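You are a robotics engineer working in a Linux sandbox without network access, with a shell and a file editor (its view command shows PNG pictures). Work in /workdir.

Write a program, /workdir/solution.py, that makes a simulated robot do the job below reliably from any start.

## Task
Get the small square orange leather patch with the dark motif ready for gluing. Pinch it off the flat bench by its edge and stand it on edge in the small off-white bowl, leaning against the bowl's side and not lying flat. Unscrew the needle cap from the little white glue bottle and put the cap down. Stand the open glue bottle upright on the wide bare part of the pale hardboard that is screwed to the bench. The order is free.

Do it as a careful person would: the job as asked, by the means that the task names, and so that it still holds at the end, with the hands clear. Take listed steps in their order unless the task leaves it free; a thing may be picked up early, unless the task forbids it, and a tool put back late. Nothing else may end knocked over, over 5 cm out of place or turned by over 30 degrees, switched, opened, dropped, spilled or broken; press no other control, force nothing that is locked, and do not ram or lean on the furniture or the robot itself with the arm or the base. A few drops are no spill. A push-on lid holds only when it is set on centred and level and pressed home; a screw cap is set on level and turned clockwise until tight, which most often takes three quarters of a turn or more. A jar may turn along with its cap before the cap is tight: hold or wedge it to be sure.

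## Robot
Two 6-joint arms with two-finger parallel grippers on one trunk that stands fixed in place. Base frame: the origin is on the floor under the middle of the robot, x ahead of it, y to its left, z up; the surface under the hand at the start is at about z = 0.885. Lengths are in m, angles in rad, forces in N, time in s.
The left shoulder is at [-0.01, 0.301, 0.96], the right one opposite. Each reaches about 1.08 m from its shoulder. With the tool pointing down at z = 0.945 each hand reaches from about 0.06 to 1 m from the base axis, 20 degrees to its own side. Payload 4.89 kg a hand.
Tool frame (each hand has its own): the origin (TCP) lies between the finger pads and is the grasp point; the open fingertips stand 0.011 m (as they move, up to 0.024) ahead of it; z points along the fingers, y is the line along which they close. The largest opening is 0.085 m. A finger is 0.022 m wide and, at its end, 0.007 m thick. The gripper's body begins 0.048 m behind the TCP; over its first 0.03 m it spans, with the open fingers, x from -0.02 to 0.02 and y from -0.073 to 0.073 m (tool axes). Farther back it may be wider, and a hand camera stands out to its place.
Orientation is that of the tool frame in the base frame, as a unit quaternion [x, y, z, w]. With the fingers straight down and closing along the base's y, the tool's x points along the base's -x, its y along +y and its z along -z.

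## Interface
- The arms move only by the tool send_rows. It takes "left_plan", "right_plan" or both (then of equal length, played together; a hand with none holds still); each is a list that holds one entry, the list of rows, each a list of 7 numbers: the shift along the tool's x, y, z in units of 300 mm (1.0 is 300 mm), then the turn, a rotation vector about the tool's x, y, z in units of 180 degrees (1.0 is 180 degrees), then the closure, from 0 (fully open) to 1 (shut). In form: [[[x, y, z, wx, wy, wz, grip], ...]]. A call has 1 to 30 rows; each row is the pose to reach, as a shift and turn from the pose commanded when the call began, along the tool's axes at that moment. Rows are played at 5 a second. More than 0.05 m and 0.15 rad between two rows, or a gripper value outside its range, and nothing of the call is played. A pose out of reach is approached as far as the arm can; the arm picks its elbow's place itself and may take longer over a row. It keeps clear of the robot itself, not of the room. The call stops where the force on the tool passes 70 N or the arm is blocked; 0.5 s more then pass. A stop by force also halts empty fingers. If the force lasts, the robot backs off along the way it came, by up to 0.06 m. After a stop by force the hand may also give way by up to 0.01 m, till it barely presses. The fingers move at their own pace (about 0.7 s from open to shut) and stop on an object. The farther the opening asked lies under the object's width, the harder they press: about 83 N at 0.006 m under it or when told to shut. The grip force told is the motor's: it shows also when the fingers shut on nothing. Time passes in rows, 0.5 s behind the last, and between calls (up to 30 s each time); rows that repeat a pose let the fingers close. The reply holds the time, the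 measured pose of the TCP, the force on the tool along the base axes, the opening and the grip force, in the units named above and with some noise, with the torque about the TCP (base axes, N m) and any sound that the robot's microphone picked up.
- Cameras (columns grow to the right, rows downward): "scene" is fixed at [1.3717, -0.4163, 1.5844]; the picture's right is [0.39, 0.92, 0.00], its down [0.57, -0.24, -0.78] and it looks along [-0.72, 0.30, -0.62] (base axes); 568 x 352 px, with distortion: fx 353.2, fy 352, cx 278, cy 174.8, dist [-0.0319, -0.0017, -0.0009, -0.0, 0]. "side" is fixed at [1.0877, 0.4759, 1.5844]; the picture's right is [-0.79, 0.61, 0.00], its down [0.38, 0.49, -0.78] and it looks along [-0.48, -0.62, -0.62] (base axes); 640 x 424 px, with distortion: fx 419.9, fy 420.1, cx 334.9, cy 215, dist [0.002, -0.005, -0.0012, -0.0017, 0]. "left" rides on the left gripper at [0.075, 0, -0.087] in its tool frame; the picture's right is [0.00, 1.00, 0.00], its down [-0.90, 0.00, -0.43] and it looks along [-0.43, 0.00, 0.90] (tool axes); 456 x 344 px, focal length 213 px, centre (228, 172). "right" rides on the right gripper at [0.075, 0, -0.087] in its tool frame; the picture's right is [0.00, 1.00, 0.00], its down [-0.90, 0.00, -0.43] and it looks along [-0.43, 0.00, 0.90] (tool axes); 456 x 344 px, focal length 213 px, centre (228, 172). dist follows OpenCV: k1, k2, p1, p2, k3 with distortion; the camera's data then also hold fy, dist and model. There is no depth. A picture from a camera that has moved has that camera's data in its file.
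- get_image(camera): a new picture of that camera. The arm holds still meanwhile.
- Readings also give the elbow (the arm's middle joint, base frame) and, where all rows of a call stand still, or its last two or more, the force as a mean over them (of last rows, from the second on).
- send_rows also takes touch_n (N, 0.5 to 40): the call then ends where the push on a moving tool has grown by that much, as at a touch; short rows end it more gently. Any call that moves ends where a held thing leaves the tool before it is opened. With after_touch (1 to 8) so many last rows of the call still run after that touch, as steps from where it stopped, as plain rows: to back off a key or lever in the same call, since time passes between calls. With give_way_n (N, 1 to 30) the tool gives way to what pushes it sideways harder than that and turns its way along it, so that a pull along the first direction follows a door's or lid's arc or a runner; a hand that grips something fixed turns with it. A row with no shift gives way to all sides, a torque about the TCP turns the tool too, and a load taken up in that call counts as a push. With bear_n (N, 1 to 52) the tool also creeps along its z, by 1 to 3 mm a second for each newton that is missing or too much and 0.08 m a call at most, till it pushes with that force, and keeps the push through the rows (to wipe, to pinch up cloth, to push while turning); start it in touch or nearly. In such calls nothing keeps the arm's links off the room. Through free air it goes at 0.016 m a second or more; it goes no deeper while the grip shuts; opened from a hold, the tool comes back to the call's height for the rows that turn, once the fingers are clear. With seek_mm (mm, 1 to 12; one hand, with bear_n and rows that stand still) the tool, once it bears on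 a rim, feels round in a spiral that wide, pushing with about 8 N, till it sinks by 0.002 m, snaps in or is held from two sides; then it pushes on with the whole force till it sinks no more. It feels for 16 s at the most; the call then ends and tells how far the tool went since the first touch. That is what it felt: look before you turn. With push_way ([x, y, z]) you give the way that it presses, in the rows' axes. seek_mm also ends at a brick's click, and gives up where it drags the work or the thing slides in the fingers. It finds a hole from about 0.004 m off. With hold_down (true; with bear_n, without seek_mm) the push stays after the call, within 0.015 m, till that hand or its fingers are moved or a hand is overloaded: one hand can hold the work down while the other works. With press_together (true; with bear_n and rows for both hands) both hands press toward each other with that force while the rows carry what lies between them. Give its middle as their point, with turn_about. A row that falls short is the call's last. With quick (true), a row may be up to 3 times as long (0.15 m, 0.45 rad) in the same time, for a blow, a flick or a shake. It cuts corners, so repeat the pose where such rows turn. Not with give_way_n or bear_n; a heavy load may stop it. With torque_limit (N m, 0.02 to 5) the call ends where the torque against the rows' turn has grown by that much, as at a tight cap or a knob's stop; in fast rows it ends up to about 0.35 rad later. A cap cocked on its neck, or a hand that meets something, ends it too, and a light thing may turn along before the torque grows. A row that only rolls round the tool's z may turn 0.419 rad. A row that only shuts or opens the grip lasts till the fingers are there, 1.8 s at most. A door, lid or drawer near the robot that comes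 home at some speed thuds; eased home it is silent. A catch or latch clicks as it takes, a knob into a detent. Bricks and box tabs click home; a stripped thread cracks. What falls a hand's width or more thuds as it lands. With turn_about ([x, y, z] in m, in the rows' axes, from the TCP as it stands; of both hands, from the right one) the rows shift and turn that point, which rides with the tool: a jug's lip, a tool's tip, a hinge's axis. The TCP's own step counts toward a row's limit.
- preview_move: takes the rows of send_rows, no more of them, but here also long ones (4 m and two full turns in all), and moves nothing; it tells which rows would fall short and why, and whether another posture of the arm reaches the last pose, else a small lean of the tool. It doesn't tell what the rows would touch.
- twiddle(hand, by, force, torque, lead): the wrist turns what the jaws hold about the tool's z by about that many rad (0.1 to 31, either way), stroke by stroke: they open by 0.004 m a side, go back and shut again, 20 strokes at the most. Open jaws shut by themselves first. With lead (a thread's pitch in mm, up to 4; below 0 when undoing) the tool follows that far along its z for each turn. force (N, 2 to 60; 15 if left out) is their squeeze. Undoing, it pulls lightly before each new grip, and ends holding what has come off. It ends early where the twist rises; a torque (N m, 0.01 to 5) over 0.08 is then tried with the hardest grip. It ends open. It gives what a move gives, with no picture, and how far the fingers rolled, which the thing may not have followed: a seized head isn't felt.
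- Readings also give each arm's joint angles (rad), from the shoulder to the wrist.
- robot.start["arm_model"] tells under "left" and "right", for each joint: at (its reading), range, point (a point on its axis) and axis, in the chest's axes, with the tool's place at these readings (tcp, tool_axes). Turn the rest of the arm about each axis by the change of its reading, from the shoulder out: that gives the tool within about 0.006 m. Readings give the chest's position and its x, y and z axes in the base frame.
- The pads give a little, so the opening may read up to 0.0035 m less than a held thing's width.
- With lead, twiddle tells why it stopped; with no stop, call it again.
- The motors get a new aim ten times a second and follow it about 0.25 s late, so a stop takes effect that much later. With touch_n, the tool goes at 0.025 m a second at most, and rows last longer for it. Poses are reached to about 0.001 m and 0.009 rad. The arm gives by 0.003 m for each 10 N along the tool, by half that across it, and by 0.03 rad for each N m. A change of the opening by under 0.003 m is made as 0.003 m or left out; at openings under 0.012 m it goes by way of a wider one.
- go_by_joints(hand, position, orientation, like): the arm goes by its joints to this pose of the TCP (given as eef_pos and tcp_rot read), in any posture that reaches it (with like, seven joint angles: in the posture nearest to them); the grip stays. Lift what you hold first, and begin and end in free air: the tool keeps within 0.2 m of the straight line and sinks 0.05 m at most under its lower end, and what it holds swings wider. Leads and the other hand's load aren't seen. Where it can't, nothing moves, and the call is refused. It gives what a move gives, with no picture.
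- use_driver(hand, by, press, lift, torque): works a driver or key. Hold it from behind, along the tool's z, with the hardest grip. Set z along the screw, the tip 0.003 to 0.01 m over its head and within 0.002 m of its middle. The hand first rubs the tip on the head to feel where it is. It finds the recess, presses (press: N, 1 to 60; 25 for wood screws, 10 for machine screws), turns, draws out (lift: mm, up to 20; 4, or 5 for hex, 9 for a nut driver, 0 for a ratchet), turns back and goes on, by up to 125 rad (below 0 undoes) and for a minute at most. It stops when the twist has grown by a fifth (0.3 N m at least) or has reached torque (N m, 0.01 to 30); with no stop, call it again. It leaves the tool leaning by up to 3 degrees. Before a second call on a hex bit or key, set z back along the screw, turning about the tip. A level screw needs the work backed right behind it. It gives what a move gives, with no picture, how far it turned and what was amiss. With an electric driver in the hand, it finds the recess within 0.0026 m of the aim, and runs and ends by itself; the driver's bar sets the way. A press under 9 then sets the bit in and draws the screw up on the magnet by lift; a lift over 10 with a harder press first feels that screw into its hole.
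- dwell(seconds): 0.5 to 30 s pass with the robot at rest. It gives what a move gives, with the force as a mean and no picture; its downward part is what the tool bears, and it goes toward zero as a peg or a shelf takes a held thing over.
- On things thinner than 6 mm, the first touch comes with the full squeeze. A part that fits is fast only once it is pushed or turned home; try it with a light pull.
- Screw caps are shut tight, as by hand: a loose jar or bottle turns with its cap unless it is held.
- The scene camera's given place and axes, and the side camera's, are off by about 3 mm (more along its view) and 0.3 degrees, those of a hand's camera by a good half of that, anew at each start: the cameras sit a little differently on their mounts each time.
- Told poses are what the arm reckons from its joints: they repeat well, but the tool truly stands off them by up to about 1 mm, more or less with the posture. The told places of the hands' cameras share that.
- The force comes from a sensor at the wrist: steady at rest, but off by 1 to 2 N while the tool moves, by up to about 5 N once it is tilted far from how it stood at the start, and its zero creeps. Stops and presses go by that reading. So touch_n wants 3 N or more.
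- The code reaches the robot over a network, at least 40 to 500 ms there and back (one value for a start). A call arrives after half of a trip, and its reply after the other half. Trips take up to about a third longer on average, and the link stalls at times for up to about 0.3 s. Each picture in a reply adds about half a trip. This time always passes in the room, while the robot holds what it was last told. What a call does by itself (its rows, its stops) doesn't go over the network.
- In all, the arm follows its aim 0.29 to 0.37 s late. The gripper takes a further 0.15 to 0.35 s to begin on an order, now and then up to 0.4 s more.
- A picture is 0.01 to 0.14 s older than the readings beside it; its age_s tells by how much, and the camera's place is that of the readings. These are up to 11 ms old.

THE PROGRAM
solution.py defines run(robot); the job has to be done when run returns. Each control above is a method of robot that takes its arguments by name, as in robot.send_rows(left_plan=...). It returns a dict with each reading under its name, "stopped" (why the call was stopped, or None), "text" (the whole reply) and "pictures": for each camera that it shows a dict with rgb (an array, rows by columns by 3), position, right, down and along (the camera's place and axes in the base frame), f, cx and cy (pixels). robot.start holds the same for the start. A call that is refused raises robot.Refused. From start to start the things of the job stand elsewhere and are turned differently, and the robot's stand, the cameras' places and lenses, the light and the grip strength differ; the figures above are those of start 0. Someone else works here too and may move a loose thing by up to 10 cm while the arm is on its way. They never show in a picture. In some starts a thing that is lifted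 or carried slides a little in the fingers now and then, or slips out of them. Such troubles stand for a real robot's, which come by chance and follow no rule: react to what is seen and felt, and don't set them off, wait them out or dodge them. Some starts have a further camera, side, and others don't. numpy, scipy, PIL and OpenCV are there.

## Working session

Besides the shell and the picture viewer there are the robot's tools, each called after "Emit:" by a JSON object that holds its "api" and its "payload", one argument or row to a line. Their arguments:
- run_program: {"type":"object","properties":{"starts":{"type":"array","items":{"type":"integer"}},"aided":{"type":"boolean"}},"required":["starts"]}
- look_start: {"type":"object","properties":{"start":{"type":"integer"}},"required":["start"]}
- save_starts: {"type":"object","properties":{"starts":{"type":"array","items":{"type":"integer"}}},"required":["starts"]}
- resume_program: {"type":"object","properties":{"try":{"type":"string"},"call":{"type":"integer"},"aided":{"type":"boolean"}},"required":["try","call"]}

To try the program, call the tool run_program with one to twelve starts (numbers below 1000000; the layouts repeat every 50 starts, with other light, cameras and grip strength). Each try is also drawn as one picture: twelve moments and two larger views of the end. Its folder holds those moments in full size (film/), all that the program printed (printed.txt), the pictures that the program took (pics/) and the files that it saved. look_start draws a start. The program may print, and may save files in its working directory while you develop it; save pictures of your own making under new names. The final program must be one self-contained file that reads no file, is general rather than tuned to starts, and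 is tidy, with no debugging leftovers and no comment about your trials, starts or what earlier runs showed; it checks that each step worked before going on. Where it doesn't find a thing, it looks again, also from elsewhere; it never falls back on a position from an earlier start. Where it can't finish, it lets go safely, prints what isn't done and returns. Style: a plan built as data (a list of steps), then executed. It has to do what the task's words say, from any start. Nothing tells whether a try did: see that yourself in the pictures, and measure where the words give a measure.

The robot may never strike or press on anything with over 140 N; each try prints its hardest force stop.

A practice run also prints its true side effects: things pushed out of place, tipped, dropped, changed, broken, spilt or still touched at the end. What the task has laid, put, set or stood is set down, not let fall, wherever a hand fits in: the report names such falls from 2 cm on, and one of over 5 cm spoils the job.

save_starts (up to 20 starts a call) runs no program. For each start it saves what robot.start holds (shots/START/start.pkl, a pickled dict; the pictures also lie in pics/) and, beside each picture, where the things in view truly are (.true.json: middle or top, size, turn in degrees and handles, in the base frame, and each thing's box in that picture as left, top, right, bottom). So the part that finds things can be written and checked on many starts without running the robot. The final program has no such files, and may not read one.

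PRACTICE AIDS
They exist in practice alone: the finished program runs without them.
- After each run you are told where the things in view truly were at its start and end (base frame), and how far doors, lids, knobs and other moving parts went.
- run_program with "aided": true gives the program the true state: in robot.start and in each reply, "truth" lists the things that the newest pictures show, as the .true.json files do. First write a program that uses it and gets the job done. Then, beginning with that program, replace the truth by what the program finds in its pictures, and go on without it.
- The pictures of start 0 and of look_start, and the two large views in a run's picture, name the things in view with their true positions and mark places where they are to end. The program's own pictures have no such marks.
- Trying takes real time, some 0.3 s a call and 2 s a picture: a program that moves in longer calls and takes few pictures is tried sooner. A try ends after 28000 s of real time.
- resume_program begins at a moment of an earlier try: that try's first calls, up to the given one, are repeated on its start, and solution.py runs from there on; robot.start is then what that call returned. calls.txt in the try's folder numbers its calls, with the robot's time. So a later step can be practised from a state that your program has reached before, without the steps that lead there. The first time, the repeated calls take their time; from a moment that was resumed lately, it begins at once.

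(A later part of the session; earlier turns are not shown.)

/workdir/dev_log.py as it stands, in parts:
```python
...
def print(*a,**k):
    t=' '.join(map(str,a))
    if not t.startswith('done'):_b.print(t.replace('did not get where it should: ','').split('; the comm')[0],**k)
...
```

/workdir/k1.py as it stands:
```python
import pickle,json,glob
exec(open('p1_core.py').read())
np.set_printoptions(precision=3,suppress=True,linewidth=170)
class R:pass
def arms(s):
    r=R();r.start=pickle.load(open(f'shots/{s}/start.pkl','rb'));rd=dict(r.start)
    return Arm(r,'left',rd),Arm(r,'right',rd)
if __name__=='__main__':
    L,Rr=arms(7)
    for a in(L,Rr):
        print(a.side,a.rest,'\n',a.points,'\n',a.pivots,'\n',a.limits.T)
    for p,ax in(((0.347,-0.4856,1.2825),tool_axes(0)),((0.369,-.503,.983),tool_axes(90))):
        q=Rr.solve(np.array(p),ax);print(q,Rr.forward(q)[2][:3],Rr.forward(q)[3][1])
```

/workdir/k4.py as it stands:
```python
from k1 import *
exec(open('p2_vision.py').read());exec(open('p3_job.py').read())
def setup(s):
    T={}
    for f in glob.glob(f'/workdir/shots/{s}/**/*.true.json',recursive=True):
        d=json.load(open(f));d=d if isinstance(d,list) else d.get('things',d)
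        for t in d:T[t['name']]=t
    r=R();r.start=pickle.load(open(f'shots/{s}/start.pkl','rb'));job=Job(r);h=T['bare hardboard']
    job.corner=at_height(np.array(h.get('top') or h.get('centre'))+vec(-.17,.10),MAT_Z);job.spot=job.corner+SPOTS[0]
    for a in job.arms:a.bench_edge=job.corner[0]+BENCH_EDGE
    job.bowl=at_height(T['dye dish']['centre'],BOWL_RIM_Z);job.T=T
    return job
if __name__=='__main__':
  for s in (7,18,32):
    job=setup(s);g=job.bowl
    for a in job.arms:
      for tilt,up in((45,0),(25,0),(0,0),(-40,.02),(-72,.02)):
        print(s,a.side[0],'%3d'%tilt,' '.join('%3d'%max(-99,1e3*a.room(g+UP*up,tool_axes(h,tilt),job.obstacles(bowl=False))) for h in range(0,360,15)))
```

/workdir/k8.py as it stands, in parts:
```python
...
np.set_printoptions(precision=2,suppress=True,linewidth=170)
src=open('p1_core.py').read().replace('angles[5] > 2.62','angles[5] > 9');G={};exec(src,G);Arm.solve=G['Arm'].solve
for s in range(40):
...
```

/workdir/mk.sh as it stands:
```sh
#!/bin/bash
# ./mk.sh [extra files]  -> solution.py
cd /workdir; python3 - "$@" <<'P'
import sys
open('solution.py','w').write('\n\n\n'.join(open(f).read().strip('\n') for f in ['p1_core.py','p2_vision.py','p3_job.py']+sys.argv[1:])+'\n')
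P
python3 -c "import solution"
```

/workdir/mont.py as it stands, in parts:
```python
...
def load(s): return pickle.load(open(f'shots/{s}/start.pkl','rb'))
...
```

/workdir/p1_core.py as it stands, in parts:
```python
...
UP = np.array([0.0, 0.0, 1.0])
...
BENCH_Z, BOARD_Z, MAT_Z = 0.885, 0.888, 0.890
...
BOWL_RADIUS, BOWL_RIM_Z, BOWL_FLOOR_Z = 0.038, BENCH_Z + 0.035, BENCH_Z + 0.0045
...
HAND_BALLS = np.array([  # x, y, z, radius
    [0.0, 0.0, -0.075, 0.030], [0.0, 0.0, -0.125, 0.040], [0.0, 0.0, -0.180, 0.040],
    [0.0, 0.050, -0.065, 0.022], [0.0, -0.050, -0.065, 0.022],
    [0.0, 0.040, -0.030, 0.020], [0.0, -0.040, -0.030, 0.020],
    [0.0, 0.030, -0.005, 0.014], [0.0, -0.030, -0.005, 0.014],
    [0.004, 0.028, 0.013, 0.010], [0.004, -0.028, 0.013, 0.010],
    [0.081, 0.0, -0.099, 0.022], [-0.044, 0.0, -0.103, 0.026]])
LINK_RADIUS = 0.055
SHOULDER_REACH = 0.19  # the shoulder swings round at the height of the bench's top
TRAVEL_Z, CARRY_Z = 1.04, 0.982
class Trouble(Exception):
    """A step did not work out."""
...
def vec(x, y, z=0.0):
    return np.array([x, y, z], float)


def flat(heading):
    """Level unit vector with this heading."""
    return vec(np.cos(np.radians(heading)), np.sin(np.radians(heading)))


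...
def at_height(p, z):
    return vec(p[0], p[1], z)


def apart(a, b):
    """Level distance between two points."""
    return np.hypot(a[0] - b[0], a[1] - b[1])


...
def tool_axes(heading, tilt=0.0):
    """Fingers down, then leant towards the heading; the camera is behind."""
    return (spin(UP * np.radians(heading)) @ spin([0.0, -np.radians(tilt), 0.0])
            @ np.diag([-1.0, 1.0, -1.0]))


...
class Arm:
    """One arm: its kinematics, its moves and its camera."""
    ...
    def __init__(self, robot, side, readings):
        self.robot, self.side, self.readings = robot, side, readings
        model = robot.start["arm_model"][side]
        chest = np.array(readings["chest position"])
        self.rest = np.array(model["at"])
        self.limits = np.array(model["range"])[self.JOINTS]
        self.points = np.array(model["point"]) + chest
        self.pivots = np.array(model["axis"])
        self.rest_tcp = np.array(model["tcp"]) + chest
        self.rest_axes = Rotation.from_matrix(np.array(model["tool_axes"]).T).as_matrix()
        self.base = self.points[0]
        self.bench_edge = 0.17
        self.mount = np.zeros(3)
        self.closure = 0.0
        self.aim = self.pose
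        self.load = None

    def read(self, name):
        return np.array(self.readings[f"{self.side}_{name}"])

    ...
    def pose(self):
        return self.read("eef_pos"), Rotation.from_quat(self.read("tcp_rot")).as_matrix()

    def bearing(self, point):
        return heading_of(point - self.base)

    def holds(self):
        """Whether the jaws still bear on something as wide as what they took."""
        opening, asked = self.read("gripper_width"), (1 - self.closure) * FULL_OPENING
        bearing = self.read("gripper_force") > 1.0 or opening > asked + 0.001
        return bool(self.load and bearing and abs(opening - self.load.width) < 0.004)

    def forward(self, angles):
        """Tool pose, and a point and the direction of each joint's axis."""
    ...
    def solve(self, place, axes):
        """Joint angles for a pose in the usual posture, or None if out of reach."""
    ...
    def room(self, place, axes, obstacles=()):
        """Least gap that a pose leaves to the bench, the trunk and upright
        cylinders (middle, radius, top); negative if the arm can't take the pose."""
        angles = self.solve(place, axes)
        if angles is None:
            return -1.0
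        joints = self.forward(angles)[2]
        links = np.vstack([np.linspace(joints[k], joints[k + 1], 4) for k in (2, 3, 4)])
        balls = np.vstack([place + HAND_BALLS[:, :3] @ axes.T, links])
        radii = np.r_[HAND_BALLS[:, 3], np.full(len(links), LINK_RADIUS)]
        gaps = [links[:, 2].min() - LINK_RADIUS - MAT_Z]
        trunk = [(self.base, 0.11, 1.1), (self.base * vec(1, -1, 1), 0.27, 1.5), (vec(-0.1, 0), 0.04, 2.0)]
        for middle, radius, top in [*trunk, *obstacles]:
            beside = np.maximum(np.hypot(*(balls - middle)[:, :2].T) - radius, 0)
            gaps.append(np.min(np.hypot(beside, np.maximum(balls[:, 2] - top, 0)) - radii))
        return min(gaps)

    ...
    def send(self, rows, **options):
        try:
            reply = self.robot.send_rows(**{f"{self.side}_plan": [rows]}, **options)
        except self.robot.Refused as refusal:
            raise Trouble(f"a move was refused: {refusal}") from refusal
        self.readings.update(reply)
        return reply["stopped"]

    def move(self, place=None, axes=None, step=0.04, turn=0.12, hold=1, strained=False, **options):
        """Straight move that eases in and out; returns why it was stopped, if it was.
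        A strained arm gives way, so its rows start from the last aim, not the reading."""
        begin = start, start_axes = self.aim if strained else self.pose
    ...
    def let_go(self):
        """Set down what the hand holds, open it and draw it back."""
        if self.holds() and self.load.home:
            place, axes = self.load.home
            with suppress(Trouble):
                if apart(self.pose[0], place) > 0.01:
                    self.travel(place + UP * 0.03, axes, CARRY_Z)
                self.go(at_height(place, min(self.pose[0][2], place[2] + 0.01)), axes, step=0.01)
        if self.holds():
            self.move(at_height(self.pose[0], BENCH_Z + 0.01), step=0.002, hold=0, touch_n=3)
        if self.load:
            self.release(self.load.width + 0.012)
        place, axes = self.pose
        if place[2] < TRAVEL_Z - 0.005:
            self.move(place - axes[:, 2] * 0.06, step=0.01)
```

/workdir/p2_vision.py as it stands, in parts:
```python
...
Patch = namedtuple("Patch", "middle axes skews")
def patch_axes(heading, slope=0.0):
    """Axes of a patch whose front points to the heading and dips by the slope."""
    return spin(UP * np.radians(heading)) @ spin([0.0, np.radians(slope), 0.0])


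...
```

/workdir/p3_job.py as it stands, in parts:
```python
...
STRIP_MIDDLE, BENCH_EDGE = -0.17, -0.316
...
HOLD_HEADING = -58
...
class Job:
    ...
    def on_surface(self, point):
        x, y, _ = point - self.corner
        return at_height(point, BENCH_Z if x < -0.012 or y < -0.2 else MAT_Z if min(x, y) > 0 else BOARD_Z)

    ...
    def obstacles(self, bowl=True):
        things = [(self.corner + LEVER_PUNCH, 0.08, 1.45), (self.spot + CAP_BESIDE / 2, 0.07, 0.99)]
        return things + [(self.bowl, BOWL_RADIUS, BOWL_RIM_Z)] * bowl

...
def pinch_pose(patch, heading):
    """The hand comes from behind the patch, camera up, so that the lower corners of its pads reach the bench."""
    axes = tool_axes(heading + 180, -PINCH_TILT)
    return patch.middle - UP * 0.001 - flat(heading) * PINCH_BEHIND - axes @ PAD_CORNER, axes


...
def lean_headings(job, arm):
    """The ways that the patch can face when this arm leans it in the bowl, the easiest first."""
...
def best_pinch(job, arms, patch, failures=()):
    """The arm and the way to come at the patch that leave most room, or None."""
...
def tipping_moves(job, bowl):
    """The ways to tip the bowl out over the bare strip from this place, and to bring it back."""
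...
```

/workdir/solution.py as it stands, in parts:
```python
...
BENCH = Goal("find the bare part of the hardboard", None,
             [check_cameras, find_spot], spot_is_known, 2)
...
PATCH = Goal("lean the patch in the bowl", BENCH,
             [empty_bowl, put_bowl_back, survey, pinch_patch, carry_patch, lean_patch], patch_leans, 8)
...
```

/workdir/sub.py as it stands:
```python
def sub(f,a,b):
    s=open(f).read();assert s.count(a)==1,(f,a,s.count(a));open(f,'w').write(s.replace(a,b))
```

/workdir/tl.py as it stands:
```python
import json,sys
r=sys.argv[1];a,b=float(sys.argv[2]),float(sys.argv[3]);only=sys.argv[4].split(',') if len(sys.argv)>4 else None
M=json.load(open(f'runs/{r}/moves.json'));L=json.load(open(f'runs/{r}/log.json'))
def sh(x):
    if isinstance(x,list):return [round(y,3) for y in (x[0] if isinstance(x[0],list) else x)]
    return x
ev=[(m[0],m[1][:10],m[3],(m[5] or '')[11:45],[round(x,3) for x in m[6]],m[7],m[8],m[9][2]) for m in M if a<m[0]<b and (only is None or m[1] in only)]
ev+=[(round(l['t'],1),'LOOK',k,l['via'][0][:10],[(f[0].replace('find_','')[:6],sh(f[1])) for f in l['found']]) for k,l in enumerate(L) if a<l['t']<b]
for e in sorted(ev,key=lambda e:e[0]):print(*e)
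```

View /workdir/runs/050_start42/film/08_312s.png

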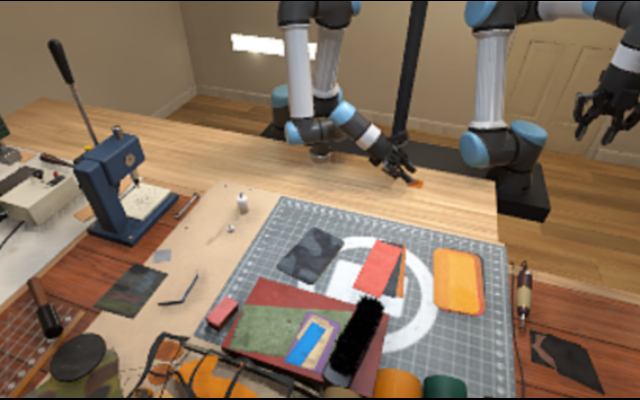

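```bash
cd /workdir && cat > k9.py <<'P'
from k4 import *
job=setup(42);a=job.right
L=json.load(open('runs/050_start42/log.json'))
l=L[28];R_=np.array(l['R']);print(l['p'])
print('bowl',job.bowl,'corner',job.corner, job.T['square leather patch'])
for z in (0.918,0.913,0.907):
    p=at_height(l['p'],z);q=a.solve(p,R_);t,ax,pts,piv=a.forward(q)
    print(z,q,'\n',pts[2:],'\n',piv[3],'room',a.room(p,R_,job.obstacles()),a.room(p,R_,job.obstacles(bowl=False)))
for k in (26,27,28,29,30):print(k,L[k]['found'])
P
python3 k9.py; python3 - <<'P'
import json
L=json.load(open('/workdir/runs/050_start42/log.json'))
for l in L:
    for f in l['found']:
        if f[0]=='find_bowl':print(round(l['t']),f[1])
P
python3 - <<'P'
from PIL import Image
im=Image.open('/workdir/runs/050_start42/film/08_312s.png');print(im.size)
im.crop((260,80,440,200)).resize((1080,720),Image.LANCZOS).save('/workdir/z42.png')
P
```

```text
[0.2853, 0.081, 0.9184]
bowl [ 0.259 -0.22   0.92 ] corner [ 0.49  -0.275  0.89 ] {'name': 'square leather patch', 'centre': [0.288, 0.106, 0.886], 'size': [0.061, 0.063, 0.002], 'yaw': -134.0, 'tilt': 0, 'foot_top_z': [0.885, 0.887]}
0.918 [0.586 0.331 0.    2.466 3.499 0.857 2.475] 
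 [[ 0.171 -0.338  1.362]
 [ 0.281 -0.264  0.993]
 [ 0.211 -0.159  0.993]
 [ 0.279 -0.035  1.   ]] 
 [ 0.553 -0.833 -0.   ] room 0.017993587293330053 0.047981517448298705
0.913 [0.586 0.348 0.    2.467 3.518 0.857 2.475] 
 [[ 0.177 -0.334  1.359]
 [ 0.281 -0.264  0.988]
 [ 0.211 -0.159  0.988]
 [ 0.279 -0.035  0.995]] 
 [ 0.553 -0.833 -0.   ] room 0.012995575430488175 0.04298350560446318
0.907 [0.586 0.37  0.    2.469 3.541 0.857 2.475] 
 [[ 0.184 -0.329  1.356]
 [ 0.281 -0.264  0.982]
 [ 0.211 -0.159  0.982]
 [ 0.279 -0.035  0.989]] 
 [ 0.553 -0.833  0.   ] room 0.0069987978580101015 0.036986728067375685
26 [['find_flat_patch', [[0.2886101099826187, 0.10476920185592359, 0.886], [[0.04924684522356933, -0.9987866379940842, 0.0], [0.9987866379940842, 0.04924684522356933, 0.0], [0.0, 0.0, 1.0]], [-0.007742199152000251, 0.009913739701847295]], [0.4229376556510167, 0.14922185939088373, 0.885]]]
27 [['find_flat_patch', [[0.2869311242387511, 0.10764069935363427, 0.886], [[0.05367586154127589, -0.998558411855712, 0.0], [0.998558411855712, 0.05367586154127589, 0.0], [0.0, 0.0, 1.0]], [0.011594245656956326, 0.036541528259641035]], [0.2886101099826187, 0.10476920185592359, 0.885]]]
28 [['find_flat_patch', [[0.2869006911422627, 0.10759091377659039, 0.886], [[0.050494951108133485, -0.9987243162718065, 0.0], [0.9987243162718065, 0.050494951108133485, 0.0], [0.0, 0.0, 1.0]], [0.00209027298666334, 0.04830999644892669]], [0.2869311242387511, 0.10764069935363427, 0.885]]]
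29 [['find_flat_patch', [[0.2871801115630506, 0.10738624541809164, 0.886], [[0.05510193767810346, -0.9984807341476942, 0.0], [0.9984807341476942, 0.05510193767810346, 0.0], [0.0, 0.0, 1.0]], [0.023055635980575192, 0.038728424501083186]], [0.2869006911422627, 0.10759091377659039, 0.885]]]
30 [['find_bowl', [0.25930711298773484, -0.21653587542008887, 0.92], [0.25786756414420975, -0.2200672388520301, 0.92]], ['leather_in_bowl', False, [0.25930711298773484, -0.21653587542008887, 0.92]]]
283 [0.25786756414420975, -0.2200672388520301, 0.92]
325 [0.25930711298773484, -0.21653587542008887, 0.92]
333 [0.2583259873601874, -0.21914917882479135, 0.92]
376 [0.2591766762126369, -0.21559297619328333, 0.92]
383 [0.25793948479616996, -0.21797662921404576, 0.92]
426 [0.2588921517294133, -0.21500805015250712, 0.92]
434 [0.2576360700337839, -0.21768149703976852, 0.92]
471 [0.2580583364264982, -0.21774558816220235, 0.92]
516 [0.25809147062388377, -0.215224512775535, 0.92]
523 [0.25809537181565984, -0.2176750709275153, 0.92]
564 [0.2586370324772076, -0.2151323441473063, 0.92]
583 [0.2578692520279486, -0.21611127175311606, 0.92]
629 [0.25783101920980345, -0.21642858108813404, 0.92]
(640, 400)
```

View /workdir/z42.png

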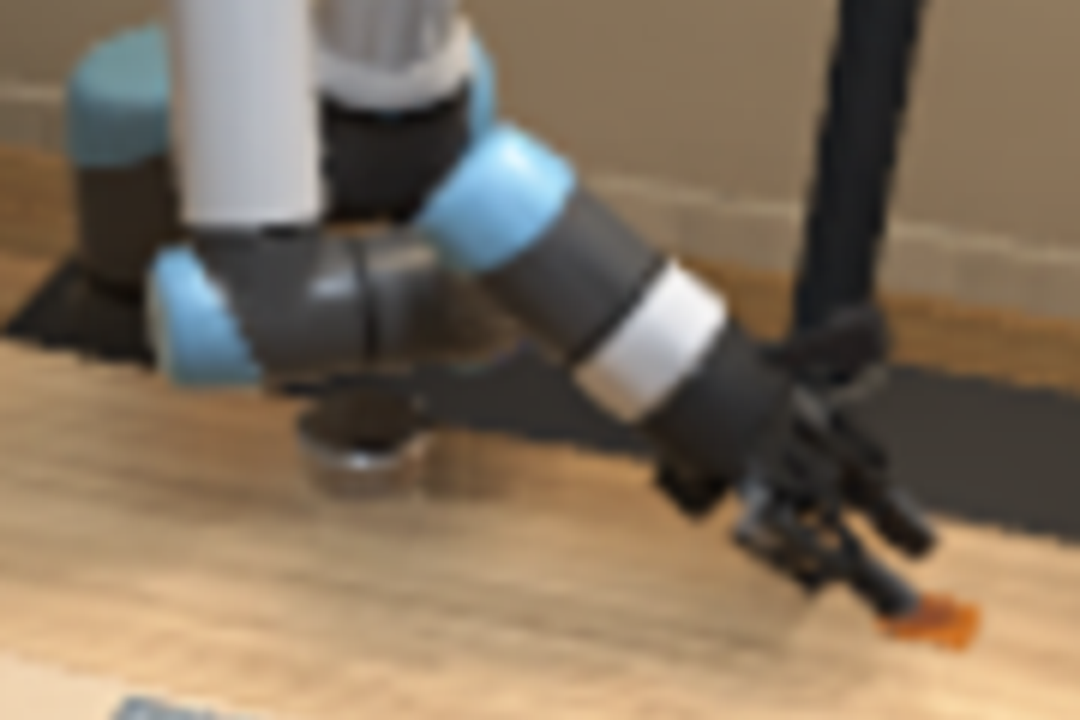

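```bash
cd /workdir && cat > k10.py <<'P'
import k4
from k4 import *
import k1
G=Arm.room.__globals__
def true_patch(job):
    t=job.T['square leather patch'];return Patch(at_height(t['centre'],0.886),patch_axes(t['yaw']+42),(0,0))
for s in range(50):
    try: job=setup(s)
    except KeyError as e: print(s,'missing',e);continue
    if 'square leather patch' not in job.T: print(s,'no patch');continue
    p=true_patch(job);out=[]
    for r in (0.055,0.075):
        G['LINK_RADIUS']=r
        arms_=[a for a in job.arms if lean_headings(job,a)]
        c=best_pinch(job,arms_,p)
        if c is None: out.append('none  arms=%s'%[a.side[0] for a in arms_]);continue
        a,h=c;pl,ax=pinch_pose(p,h);j=a.forward(a.solve(pl,ax))[2]
        out.append('%s %4d room %3d nobowl %3d w1z %.3f leans %s'%(a.side[0],h%360,1e3*a.room(pl,ax,job.obstacles()),1e3*a.room(pl,ax,job.obstacles(False)),j[3][2],[len(lean_headings(job,x)) for x in job.arms]))
    print(s,' | '.join(out))
P
python3 k10.py
```

```text
0 r  177 room  42 nobowl  42 w1z 1.127 leans [11, 0] | r  177 room  22 nobowl  22 w1z 1.127 leans [9, 0]
1 r  187 room  36 nobowl  42 w1z 1.127 leans [17, 17] | r  187 room  16 nobowl  22 w1z 1.127 leans [17, 17]
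2 l  160 room  42 nobowl  42 w1z 1.126 leans [16, 17] | l  160 room  22 nobowl  22 w1z 1.126 leans [16, 14]
3 r  300 room  42 nobowl  42 w1z 1.105 leans [12, 0] | r  120 room  22 nobowl  22 w1z 1.096 leans [10, 0]
4 l  168 room  42 nobowl  42 w1z 1.127 leans [17, 17] | l  168 room  22 nobowl  22 w1z 1.127 leans [17, 17]
5 r  251 room  41 nobowl  42 w1z 1.124 leans [17, 17] | r  251 room  22 nobowl  22 w1z 1.124 leans [17, 17]
6 l  246 room  42 nobowl  42 w1z 1.091 leans [17, 17] | l  246 room  22 nobowl  22 w1z 1.091 leans [17, 17]
7 r  224 room  42 nobowl  42 w1z 1.127 leans [6, 0] | r  224 room  22 nobowl  22 w1z 1.127 leans [5, 0]
8 r  248 room  42 nobowl  42 w1z 1.125 leans [12, 0] | r  248 room  22 nobowl  22 w1z 1.125 leans [11, 0]
9 r  240 room  42 nobowl  42 w1z 1.127 leans [17, 17] | r  240 room  22 nobowl  22 w1z 1.127 leans [17, 17]
10 r  217 room  42 nobowl  42 w1z 1.126 leans [17, 0] | r  217 room  22 nobowl  22 w1z 1.126 leans [15, 0]
11 r  231 room  42 nobowl  42 w1z 1.126 leans [17, 14] | r  231 room  22 nobowl  22 w1z 1.126 leans [17, 14]
12 r  226 room  42 nobowl  42 w1z 1.125 leans [12, 1] | r  226 room  22 nobowl  22 w1z 1.125 leans [11, 1]
13 r  241 room  42 nobowl  42 w1z 1.125 leans [13, 10] | r  241 room  22 nobowl  22 w1z 1.125 leans [12, 9]
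14 r  224 room  42 nobowl  42 w1z 1.127 leans [12, 4] | r  224 room  22 nobowl  22 w1z 1.127 leans [11, 4]
15 r  289 room  42 nobowl  42 w1z 1.106 leans [10, 0] | r  289 room  22 nobowl  22 w1z 1.106 leans [8, 0]
16 r  226 room  42 nobowl  42 w1z 1.127 leans [12, 3] | r  226 room  22 nobowl  22 w1z 1.127 leans [10, 3]
17 r  190 room  42 nobowl  42 w1z 1.127 leans [17, 4] | r  190 room  22 nobowl  22 w1z 1.127 leans [16, 3]
18 r  238 room  42 nobowl  42 w1z 1.126 leans [12, 0] | r  238 room  22 nobowl  22 w1z 1.126 leans [10, 0]
19 r  138 room  42 nobowl  42 w1z 1.113 leans [9, 0] | r  138 room  22 nobowl  22 w1z 1.113 leans [7, 0]
20 r  264 room  38 nobowl  42 w1z 1.112 leans [17, 17] | r  264 room  22 nobowl  22 w1z 1.112 leans [17, 17]
21 r   98 room  42 nobowl  42 w1z 0.994 leans [9, 0] | r   98 room  22 nobowl  22 w1z 0.994 leans [7, 0]
22 r  254 room  42 nobowl  42 w1z 1.124 leans [12, 0] | r  254 room  22 nobowl  22 w1z 1.124 leans [10, 0]
23 r  130 room  42 nobowl  42 w1z 1.091 leans [10, 0] | r  130 room  22 nobowl  22 w1z 1.091 leans [9, 0]
24 r  305 room  42 nobowl  42 w1z 1.060 leans [13, 6] | r  305 room  22 nobowl  22 w1z 1.060 leans [11, 6]
25 l  285 room  27 nobowl  27 w1z 1.004 leans [17, 17] | l  285 room   7 nobowl   7 w1z 1.004 leans [17, 17]
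26 r  118 room  42 nobowl  42 w1z 1.070 leans [9, 0] | r  118 room  22 nobowl  22 w1z 1.070 leans [7, 0]
27 r  223 room  42 nobowl  42 w1z 1.127 leans [17, 5] | r  223 room  22 nobowl  22 w1z 1.127 leans [17, 4]
28 r  226 room  42 nobowl  42 w1z 1.126 leans [17, 6] | r  226 room  22 nobowl  22 w1z 1.126 leans [17, 5]
29 none  arms=['r'] | none  arms=['r']
30 l   34 room  23 nobowl  23 w1z 1.074 leans [17, 17] | l   34 room  14 nobowl  14 w1z 1.074 leans [17, 17]
31 r  108 room  42 nobowl  42 w1z 1.029 leans [9, 0] | r  108 room  22 nobowl  22 w1z 1.029 leans [8, 0]
32 none  arms=['r'] | none  arms=['r']
33 l  222 room  42 nobowl  42 w1z 1.119 leans [17, 17] | l  222 room  22 nobowl  22 w1z 1.119 leans [17, 17]
34 l  123 room  42 nobowl  42 w1z 1.126 leans [17, 17] | l  123 room  22 nobowl  22 w1z 1.126 leans [17, 17]
35 l  173 room  31 nobowl  42 w1z 1.126 leans [17, 17] | l  173 room  22 nobowl  22 w1z 1.126 leans [17, 17]
36 r  163 room  42 nobowl  42 w1z 1.125 leans [11, 0] | r  163 room  22 nobowl  22 w1z 1.125 leans [9, 0]
37 r  164 room  42 nobowl  42 w1z 1.120 leans [9, 0] | r  164 room  22 nobowl  22 w1z 1.120 leans [8, 0]
38 r  285 room  42 nobowl  42 w1z 1.113 leans [13, 9] | r  285 room  22 nobowl  22 w1z 1.113 leans [11, 9]
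39 l  149 room  42 nobowl  42 w1z 1.127 leans [17, 17] | l  149 room  22 nobowl  22 w1z 1.127 leans [17, 17]
40 r  230 room  42 nobowl  42 w1z 1.127 leans [11, 0] | r  230 room  22 nobowl  22 w1z 1.127 leans [10, 0]
41 l   96 room  42 nobowl  42 w1z 1.116 leans [12, 8] | l   96 room  22 nobowl  22 w1z 1.116 leans [12, 8]
42 r   88 room   6 nobowl  36 w1z 0.982 leans [11, 0] | none  arms=['r']
43 r  121 room  42 nobowl  42 w1z 1.121 leans [17, 3] | r  121 room  22 nobowl  22 w1z 1.121 leans [17, 2]
44 l  173 room  42 nobowl  42 w1z 1.127 leans [17, 11] | l  173 room  22 nobowl  22 w1z 1.127 leans [17, 9]
45 r  157 room  42 nobowl  42 w1z 1.125 leans [17, 17] | r  157 room  22 nobowl  22 w1z 1.125 leans [17, 17]
46 l  138 room  42 nobowl  42 w1z 1.126 leans [14, 8] | l  138 room  22 nobowl  22 w1z 1.126 leans [13, 7]
47 none  arms=['r'] | none  arms=['r']
48 r  321 room  28 nobowl  28 w1z 1.088 leans [17, 17] | r  321 room  19 nobowl  19 w1z 1.088 leans [17, 17]
49 r  244 room  42 nobowl  42 w1z 1.126 leans [14, 8] | r  244 room  22 nobowl  22 w1z 1.126 leans [13, 7]
```

```bash
cd /workdir && cat > k11.py <<'P'
from k4 import *
for s in range(50):
    job=setup(s);a=job.left;b=at_height(job.spot,BOARD_Z)
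    t=job.T.get('glue bottle');out=[]
    poses={'hold':(b-flat(HOLD_HEADING)*0.019+UP*0.0285,tool_axes(HOLD_HEADING,50))}
    if t:
        f=job.on_surface(np.array(t['centre']));ax=tool_axes(a.bearing(f)-5,45);pl=f+UP*.038-ax[:,2]*.012
        poses['pick']=(pl,ax);foot=ax.T@(f-pl)
        ax=tool_axes(max(a.bearing(job.spot)-5,HOLD_HEADING),45);poses['set']=(b-ax@foot,ax)
    for k,(pl,ax) in poses.items():
        q=a.solve(pl,ax)
        if q is None: out.append(k+' none');continue
        j=a.forward(q)[2]
        out.append('%s z %.3f %.3f %.3f d %3d %3d'%(k,j[3][2],j[4][2],j[5][2],1e3*apart(j[3],job.bowl),1e3*apart(j[4],job.bowl)))
    if s%3==0 or s in(42,):print(s,' | '.join(out))
P
python3 k11.py
```

```text
0 hold z 0.997 0.997 1.008 d 405 278 | pick z 1.038 1.038 1.037 d 815 699 | set z 1.036 1.036 1.035 d 397 270
3 hold z 0.997 0.997 1.008 d 491 368 | pick z 1.038 1.038 1.037 d 897 778 | set z 1.036 1.036 1.035 d 475 351
6 hold z 0.997 0.997 1.008 d 148  77 | pick z 1.038 1.038 1.037 d 517 410 | set z 1.036 1.036 1.035 d 148  94
9 hold z 0.997 0.997 1.008 d  96  32 | pick z 1.039 1.039 1.037 d 484 371 | set z 1.036 1.037 1.035 d  87  50
12 hold z 0.997 0.997 1.008 d 446 327 | pick z 1.038 1.038 1.037 d 841 722 | set z 1.036 1.036 1.035 d 429 310
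15 hold z 0.997 0.997 1.008 d 451 325 | pick z 1.038 1.039 1.037 d 843 728 | set z 1.036 1.036 1.035 d 436 311
18 hold z 0.996 0.996 1.008 d 459 342 | pick z 1.038 1.038 1.037 d 882 759 | set z 1.036 1.036 1.035 d 448 329
21 hold z 0.997 0.997 1.008 d 481 356 | pick z 1.039 1.039 1.037 d 874 759 | set z 1.036 1.036 1.035 d 466 341
24 hold z 0.997 0.997 1.008 d 307 200 | pick z 1.038 1.038 1.037 d 659 560 | set z 1.036 1.036 1.035 d 310 208
27 hold z 0.997 0.997 1.008 d 304 192 | pick z 1.038 1.038 1.037 d 724 601 | set z 1.036 1.036 1.035 d 291 176
30 hold z 0.997 0.997 1.008 d 142  82 | pick z 1.038 1.038 1.037 d 503 397 | set z 1.036 1.036 1.035 d 149 100
33 hold z 0.997 0.997 1.008 d 183  56 | pick z 1.038 1.039 1.037 d 571 459 | set z 1.036 1.036 1.035 d 172  48
36 hold z 0.997 0.997 1.008 d 418 291 | pick z 1.038 1.038 1.037 d 816 703 | set z 1.036 1.036 1.035 d 405 278
39 hold z 0.997 0.997 1.008 d 258 191 | pick z 1.039 1.039 1.037 d 563 478 | set z 1.036 1.036 1.035 d 263 203
42 hold z 0.996 0.996 1.008 d 319 196 | pick z 1.039 1.039 1.037 d 697 590 | set z 1.036 1.036 1.035 d 318 198
45 hold z 0.997 0.997 1.008 d 135  88 | pick z 1.038 1.038 1.037 d 491 384 | set z 1.036 1.036 1.035 d 143 107
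48 hold z 0.996 0.996 1.008 d 151 113 | pick z 1.038 1.038 1.037 d 494 388 | set z 1.036 1.036 1.035 d 162 132
```

```bash
cd /workdir && cp p1_core.py v/p1_core_048.py && python3 - <<'P'
from sub import sub
f='p1_core.py'
sub(f,"LINK_RADIUS = 0.055\n","LINK_RADII = np.r_[0.055, 0.055, 0.055, 0.075, [0.055] * 8]  # elbow to hand; the forearm's end is the thickest\n")
sub(f,"""        if angles is None:
            return -1.0
        joints = self.forward(angles)[2]
""","""        if angles is None or any(np.abs(angles - posture).max() < 0.15 for posture in self.blocked_postures):
            return -1.0
        joints = self.forward(angles)[2]
""")
sub(f,"""        radii = np.r_[HAND_BALLS[:, 3], np.full(len(links), LINK_RADIUS)]
        gaps = [links[:, 2].min() - LINK_RADIUS - MAT_Z]
""","""        radii = np.r_[HAND_BALLS[:, 3], LINK_RADII]
        gaps = [np.min(links[:, 2] - LINK_RADII) - MAT_Z]
""")
sub(f,"""        self.readings.update(reply)
        return reply["stopped"]
""","""        self.readings.update(reply)
        if "blocked" in (reply["stopped"] or ""):
            self.blocked_postures.append(self.read("joint angles"))
            raise Trouble(f"the {self.side} arm has met something")
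        return reply["stopped"]
""")
sub(f,"""        self.load = None

    def read""","""        self.load = None
        self.blocked_postures = []

    def read""")
P
grep -n "LINK_RADIUS" p*.py; python3 - <<'P'
import json,glob,collections,re
c=collections.Counter()
for f in glob.glob('/workdir/runs/*/moves.json'):
    for m in json.load(open(f)):
        if m[5]: c[(m[1],re.sub(r'[\d.]+','N',m[5])[:110])]+=1
for k,v in sorted(c.items()):
    if 'blocked' not in k[1]:print(v,k)
P
cat > k12.py <<'P'
from k4 import *
G=Arm.room.__globals__;new=G['LINK_RADII'].copy()
def true_patch(job):
    t=job.T['square leather patch'];return Patch(at_height(t['centre'],0.886),patch_axes(t['yaw']+42),(0,0))
for s in range(50):
    job=setup(s);p=true_patch(job);out=[]
    for r in (np.full(12,.055),new):
        G['LINK_RADII']=r
        arms_=[a for a in job.arms if lean_headings(job,a)]
        c=best_pinch(job,arms_,p);job.bowl_home=job.bowl
        middle = vec(job.corner[0] + STRIP_MIDDLE + 0.03, -0.08, BOWL_RIM_Z)
        places = np.linspace(job.bowl, middle, int(apart(job.bowl, middle) / 0.05) + 2)
        k=next((k for k,pl in enumerate(places) if tipping_moves(job,pl)),None)
        out.append((None if c is None else (c[0].side[0],round(c[1]%360)),[lean_headings(job,x)[:1] for x in job.arms],k))
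    if out[0]!=out[1]:print(s,out,flush=True)
P
timeout 560 python3 k12.py
```

```text
1 ('cap_comes_off', 'stopped in row N (right hand): the force on the tool changed by as much as was asked; the commanded pose now l')
5 ('drag_patch', 'stopped in row N (left hand): the force on the tool changed by as much as was asked; the commanded pose now li')
10 ('drag_patch', 'stopped in row N (right hand): the force on the tool changed by as much as was asked; the commanded pose now l')
5 ('empty_bowl', 'stopped in row N (right hand): the force on the tool changed by as much as was asked; the commanded pose now l')
1 ('empty_bowl', 'stopped in row N (right hand): the held thing left the tool; the commanded pose is now the measured one')
23 ('lean_patch', 'stopped in row N (left hand): the force on the tool changed by as much as was asked; the commanded pose now li')
98 ('lean_patch', 'stopped in row N (right hand): the force on the tool changed by as much as was asked; the commanded pose now l')
16 ('let_go', 'stopped in row N (left hand): the force on the tool changed by as much as was asked; the commanded pose now li')
1 ('let_go', 'stopped in row N (left hand): the held thing left the tool; the commanded pose is now the measured one')
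36 ('let_go', 'stopped in row N (right hand): the force on the tool changed by as much as was asked; the commanded pose now l')
1 ('lower_into_bowl', 'stopped in row N (right hand): the held thing left the tool; the commanded pose is now the measured one')
1 ('move_bowl', 'stopped in row N (right hand): the force on the tool changed by as much as was asked; the commanded pose now l')
31 ('pinch_patch', 'stopped in row N (left hand): the force on the tool changed by as much as was asked; the commanded pose now li')
9 ('pinch_patch', 'stopped in row N (left hand): the held thing left the tool; the commanded pose is now the measured one')
159 ('pinch_patch', 'stopped in row N (right hand): the force on the tool changed by as much as was asked; the commanded pose now l')
55 ('pinch_patch', 'stopped in row N (right hand): the held thing left the tool; the commanded pose is now the measured one')
99 ('put_cap_down', 'stopped in row N (right hand): the force on the tool changed by as much as was asked; the commanded pose now l')
100 ('stand_bottle', 'stopped in row N (left hand): the force on the tool changed by as much as was asked; the commanded pose now li')
1 ('stand_bottle', 'stopped in row N (left hand): the held thing left the tool; the commanded pose is now the measured one')
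1 ('unscrew_cap', 'stopped in row N (left hand): the held thing left the tool; the commanded pose is now the measured one')
1 ('unscrew_cap', 'stopped in row N (right hand): the force on the tool changed by as much as was asked; the commanded pose now l')
0 [(('r', 177), [[80], []], 0), (('r', 177), [[60], []], 0)]
10 [(('r', 218), [[160], []], 0), (('r', 218), [[120], []], 0)]
13 [(('r', 241), [[160], [140]], 0), (('r', 241), [[140], [140]], 0)]
14 [(('r', 224), [[160], [80]], 0), (('r', 224), [[140], [80]], 0)]
18 [(('r', 238), [[80], []], 1), (('r', 238), [[60], []], 1)]
21 [(('r', 98), [[60], []], 0), (('r', 98), [[60], []], 1)]
23 [(('r', 130), [[60], []], 1), (('r', 130), [[40], []], 2)]
24 [(('r', 305), [[160], [100]], 0), (('r', 305), [[140], [100]], 0)]
31 [(('r', 108), [[100], []], 0), (('r', 108), [[80], []], 0)]
36 [(('r', 163), [[80], []], 0), (('r', 163), [[60], []], 0)]
40 [(('r', 230), [[80], []], 1), (('r', 230), [[60], []], 1)]
41 [(('l', 96), [[140], [100]], 0), (('l', 96), [[120], [100]], 0)]
42 [(('r', 88), [[120], []], 0), (None, [[100], []], 0)]
47 [(None, [[80], []], 1), (None, [[60], []], 1)]
```

```bash
cd /workdir && python3 - <<'P'
from sub import sub
sub('p1_core.py',"""        if self.holds():
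            self.move(at_height(self.pose[0], BENCH_Z + 0.01), step=0.002, hold=0, touch_n=3)
""","""        if self.holds():
            with suppress(Trouble):
                self.move(at_height(self.pose[0], BENCH_Z + 0.01), step=0.002, hold=0, touch_n=3)
""")
P
cat > dev_block.py <<'P'
LINK_RADII = np.full(12, 0.055)
PLAN = [BENCH, PATCH]
P
./mk.sh dev_block.py dev_log.py
```

```text
(no output)
```

Emit:
{"api": "run_program", "payload": {
  "starts": [42]
}}

```text
start 42: the program ran to its end; ended at 232 s after 115 calls; force stops 0; side effects: none; picture: runs/052_start42/film.png
truly, at the start (base frame, m): square leather patch middle [0.288, 0.106, 0.886], turned -134.0 degrees; dye dish middle [0.259, -0.22, 0.903], turned 91.0 degrees; glue bottle middle [0.888, 0.141, 0.923], turned -90.0 degrees; bare hardboard top [0.66, -0.375, 0.888], turned -90.0 degrees; rounded leather panel middle [0.646, 0.242, 0.896], turned -85.0 degrees; rounded leather panel middle [0.636, 0.256, 0.893], turned -86.0 degrees; rounded leather panel middle [0.647, 0.247, 0.894], turned -83.0 degrees; rounded leather panel middle [0.63, 0.263, 0.891], turned -89.0 degrees; leather pocket strip middle [0.653, 0.084, 0.89], turned -86.0 degrees; leather pocket strip middle [0.656, 0.075, 0.892], turned -90.0 degrees; leather pocket strip middle [0.667, 0.062, 0.895], turned -98.0 degrees; leather pocket strip middle [0.665, 0.063, 0.894], turned -98.0 degrees; rotary tool switch middle [0.591, 0.401, 0.918], slid to 0.0 (shut 0.0, open 0.007); camouflage wallet blank middle [0.678, -0.104, 0.892], turned -104.0 degrees; rotary tool middle [0.626, 0.397, 0.9], turned -6.0 degrees; grid mat middle [0.729, 0.05, 0.889], turned -90.0 degrees
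truly, at the end (base frame, m): square leather patch middle [0.252, -0.246, 0.913], turned -174.0 degrees; dye dish middle [0.256, -0.222, 0.903], turned 90.0 degrees; glue bottle middle [0.888, 0.141, 0.923], turned -90.0 degrees; bare hardboard top [0.66, -0.375, 0.888], turned -90.0 degrees; lever punch ram middle [0.66, -0.625, 1.066], slid to -0.0 (shut 0.0, open 0.036); lever punch lever middle [0.688, -0.679, 1.221], turned to -0.0 degrees (shut 0.0, open 90.0); rosette tooling stamp middle [0.625, -0.506, 0.893], turned -90.0 degrees; rotary tool middle [0.626, 0.397, 0.9], turned -6.0 degrees; rounded leather panel middle [0.63, 0.263, 0.891], turned -89.0 degrees; rounded leather panel middle [0.636, 0.256, 0.893], turned -86.0 degrees; rounded leather panel middle [0.647, 0.247, 0.894], turned -83.0 degrees; rounded leather panel middle [0.646, 0.242, 0.896], turned -85.0 degrees; sanding drum middle [0.726, 0.385, 0.9], turned to 0.0 degrees (shut 0.0, open 360.0)
truly, parts that move: rotary tool switch slides from 0 (shut) to 7 (open) mm: 0 at the start, 0 to 0 on the way, 0 at the end; lever punch ram slides from 0 (shut) to 36 (open) mm: -0 at the start, -0 to -0 on the way, -0 at the end; sanding drum turns from 0 (shut) to 360 (open) degrees: 0 at the start, 0 to 0 on the way, 0 at the end; lever punch lever turns from 0 (shut) to 90 (open) degrees: -0 at the start, -0 to -0 on the way, -0 at the end
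pinch_patch: the right arm has met something
pinch_patch: the fingers did not catch the patch's edges
lean 76  lean 76
```

```bash
cd /workdir && python3 tl.py 052_start42 55 190 | cut -c1-170
```

```text
61.0 let_go r  [0.286, 0.029, 0.955] 0.0505 0.0 1.0
62.5 look_into_ r  [0.286, 0.029, 1.0] 0.0505 0.1 0.1
66.4 look_into_ r  [0.254, -0.244, 1.0] 0.0505 0.1 0.1
66.4 LOOK 8 look_into_ [('bowl', [0.259, -0.216, 0.92]), ('leathe', False)]
68.1 lookouts r  [0.253, -0.243, 1.039] 0.0505 0.1 -0.1
71.1 lookouts r  [0.303, -0.287, 1.16] 0.0505 0.0 0.2
74.2 lookouts r  [0.349, -0.33, 1.28] 0.0505 0.0 0.1
74.2 LOOK 9 lookouts [('bowl', [0.257, -0.22, 0.92]), ('flat_p', None)]
77.9 use r  [0.399, -0.461, 1.2] 0.0505 0.0 0.0
81.2 lookouts l  [0.35, 0.15, 1.28] 0.0505 0.0 -0.3
81.2 LOOK 10 lookouts [('flat_p', [0.288, 0.106, 0.886])]
85.2 use l  [0.4, 0.46, 1.2] 0.0505 0.0 -0.2
86.9 drag_patch r  [0.399, -0.461, 1.2] 0.0 49.6 0.2
91.5 drag_patch r  [0.291, 0.106, 1.039] 0.0 48.8 -0.3
93.7 drag_patch r  [0.289, 0.105, 0.951] 0.0 49.3 0.5
96.6 drag_patch r  [0.288, 0.105, 0.915] 0.0 49.1 0.7
98.7 drag_patch r row 7 (right hand): the force on t [0.288, 0.105, 0.911] 0.0 53.3 2.4
103.4 drag_patch r  [0.318, 0.158, 0.911] 0.0 57.5 6.6
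106.4 drag_patch r  [0.319, 0.158, 0.968] 0.0 48.9 0.0
107.8 lookouts r  [0.319, 0.158, 1.04] 0.0 49.6 0.1
112.2 lookouts r  [0.349, -0.33, 1.28] 0.0 48.9 0.0
112.2 LOOK 11 lookouts [('bowl', [0.257, -0.219, 0.92]), ('flat_p', None)]
115.8 use r  [0.4, -0.46, 1.2] 0.0 49.0 0.1
119.2 lookouts l  [0.349, 0.15, 1.28] 0.0505 0.0 -0.5
119.2 LOOK 12 lookouts [('flat_p', [0.317, 0.157, 0.886])]
123.1 use l  [0.4, 0.46, 1.2] 0.0505 0.1 -0.3
124.6 pinch_patc r  [0.4, -0.46, 1.2] 0.0497 0.0 0.0
127.8 pinch_patc r  [0.357, -0.165, 1.12] 0.0497 0.1 0.0
131.2 pinch_patc r  [0.318, 0.131, 1.04] 0.0497 0.1 1.2
133.4 pinch_patc r  [0.316, 0.131, 0.957] 0.0497 0.0 0.6
133.4 LOOK 13 look_again [('flat_p', [0.316, 0.159, 0.886])]
136.0 pinch_patc r  [0.316, 0.133, 0.918] 0.0497 0.1 1.2
136.0 LOOK 14 look_again [('flat_p', [0.317, 0.16, 0.886])]
137.4 pinch_patc r  [0.315, 0.133, 0.913] 0.0497 0.2 0.5
140.4 pinch_patc r row 12 (right hand): the force on  [0.317, 0.134, 0.907] 0.0497 0.0 0.7
141.5 pinch_patc r  [0.316, 0.134, 0.907] 0.0497 0.2 1.0
141.5 LOOK 15 look_again [('flat_p', [0.317, 0.16, 0.886])]
143.5 pinch_patc r  [0.316, 0.133, 0.907] 0.0421 63.2 5.8
144.1 pinch_patc r row 1 (right hand): the held thing [0.317, 0.133, 0.907] 0.0481 1.9 0.8
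145.5 let_go r  [0.317, 0.133, 0.907] 0.0537 0.1 0.6
148.4 let_go r  [0.314, 0.084, 0.941] 0.0537 0.1 0.9
149.9 look_into_ r  [0.314, 0.084, 1.0] 0.0537 0.0 0.5
153.9 look_into_ r  [0.253, -0.244, 1.0] 0.0537 0.1 0.5
153.9 LOOK 16 look_into_ [('bowl', [0.256, -0.218, 0.92]), ('leathe', False)]
155.6 lookouts r  [0.253, -0.244, 1.04] 0.0537 0.0 0.2
158.6 lookouts r  [0.301, -0.287, 1.16] 0.0537 0.1 -0.2
161.7 lookouts r  [0.35, -0.329, 1.28] 0.0537 0.0 -0.7
161.7 LOOK 17 lookouts [('bowl', [0.255, -0.221, 0.92]), ('flat_p', None)]
165.3 use r  [0.4, -0.461, 1.2] 0.0537 0.0 -0.1
168.7 lookouts l  [0.349, 0.15, 1.28] 0.0505 0.1 -0.4
168.7 LOOK 18 lookouts [('flat_p', [0.318, 0.157, 0.886])]
172.5 use l  [0.4, 0.46, 1.2] 0.0505 0.0 -0.4
174.1 pinch_patc r  [0.4, -0.461, 1.2] 0.0505 0.0 0.0
177.3 pinch_patc r  [0.36, -0.164, 1.119] 0.0505 0.0 0.1
180.7 pinch_patc r  [0.317, 0.131, 1.04] 0.0505 0.1 0.7
182.8 pinch_patc r  [0.318, 0.131, 0.956] 0.0505 0.1 1.4
182.8 LOOK 19 look_again [('flat_p', [0.317, 0.16, 0.886])]
185.5 pinch_patc r  [0.316, 0.134, 0.919] 0.0505 0.2 1.2
185.5 LOOK 20 look_again [('flat_p', [0.317, 0.16, 0.886])]
186.9 pinch_patc r  [0.316, 0.134, 0.912] 0.0505 0.0 1.3
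189.6 pinch_patc r row 10 (right hand): the force on  [0.316, 0.134, 0.906] 0.0505 0.0 1.7
```

```bash
cd /workdir && ./mk.sh && cp solution.py v/solution_053.py && awk 'length>120' solution.py | wc -l && python3 -m pyflakes solution.py 2>&1 | head; ls runs | grep -E "start(44[0-9]|492|450)$"
```

```text
0
python3.13: No module named pyflakes
```

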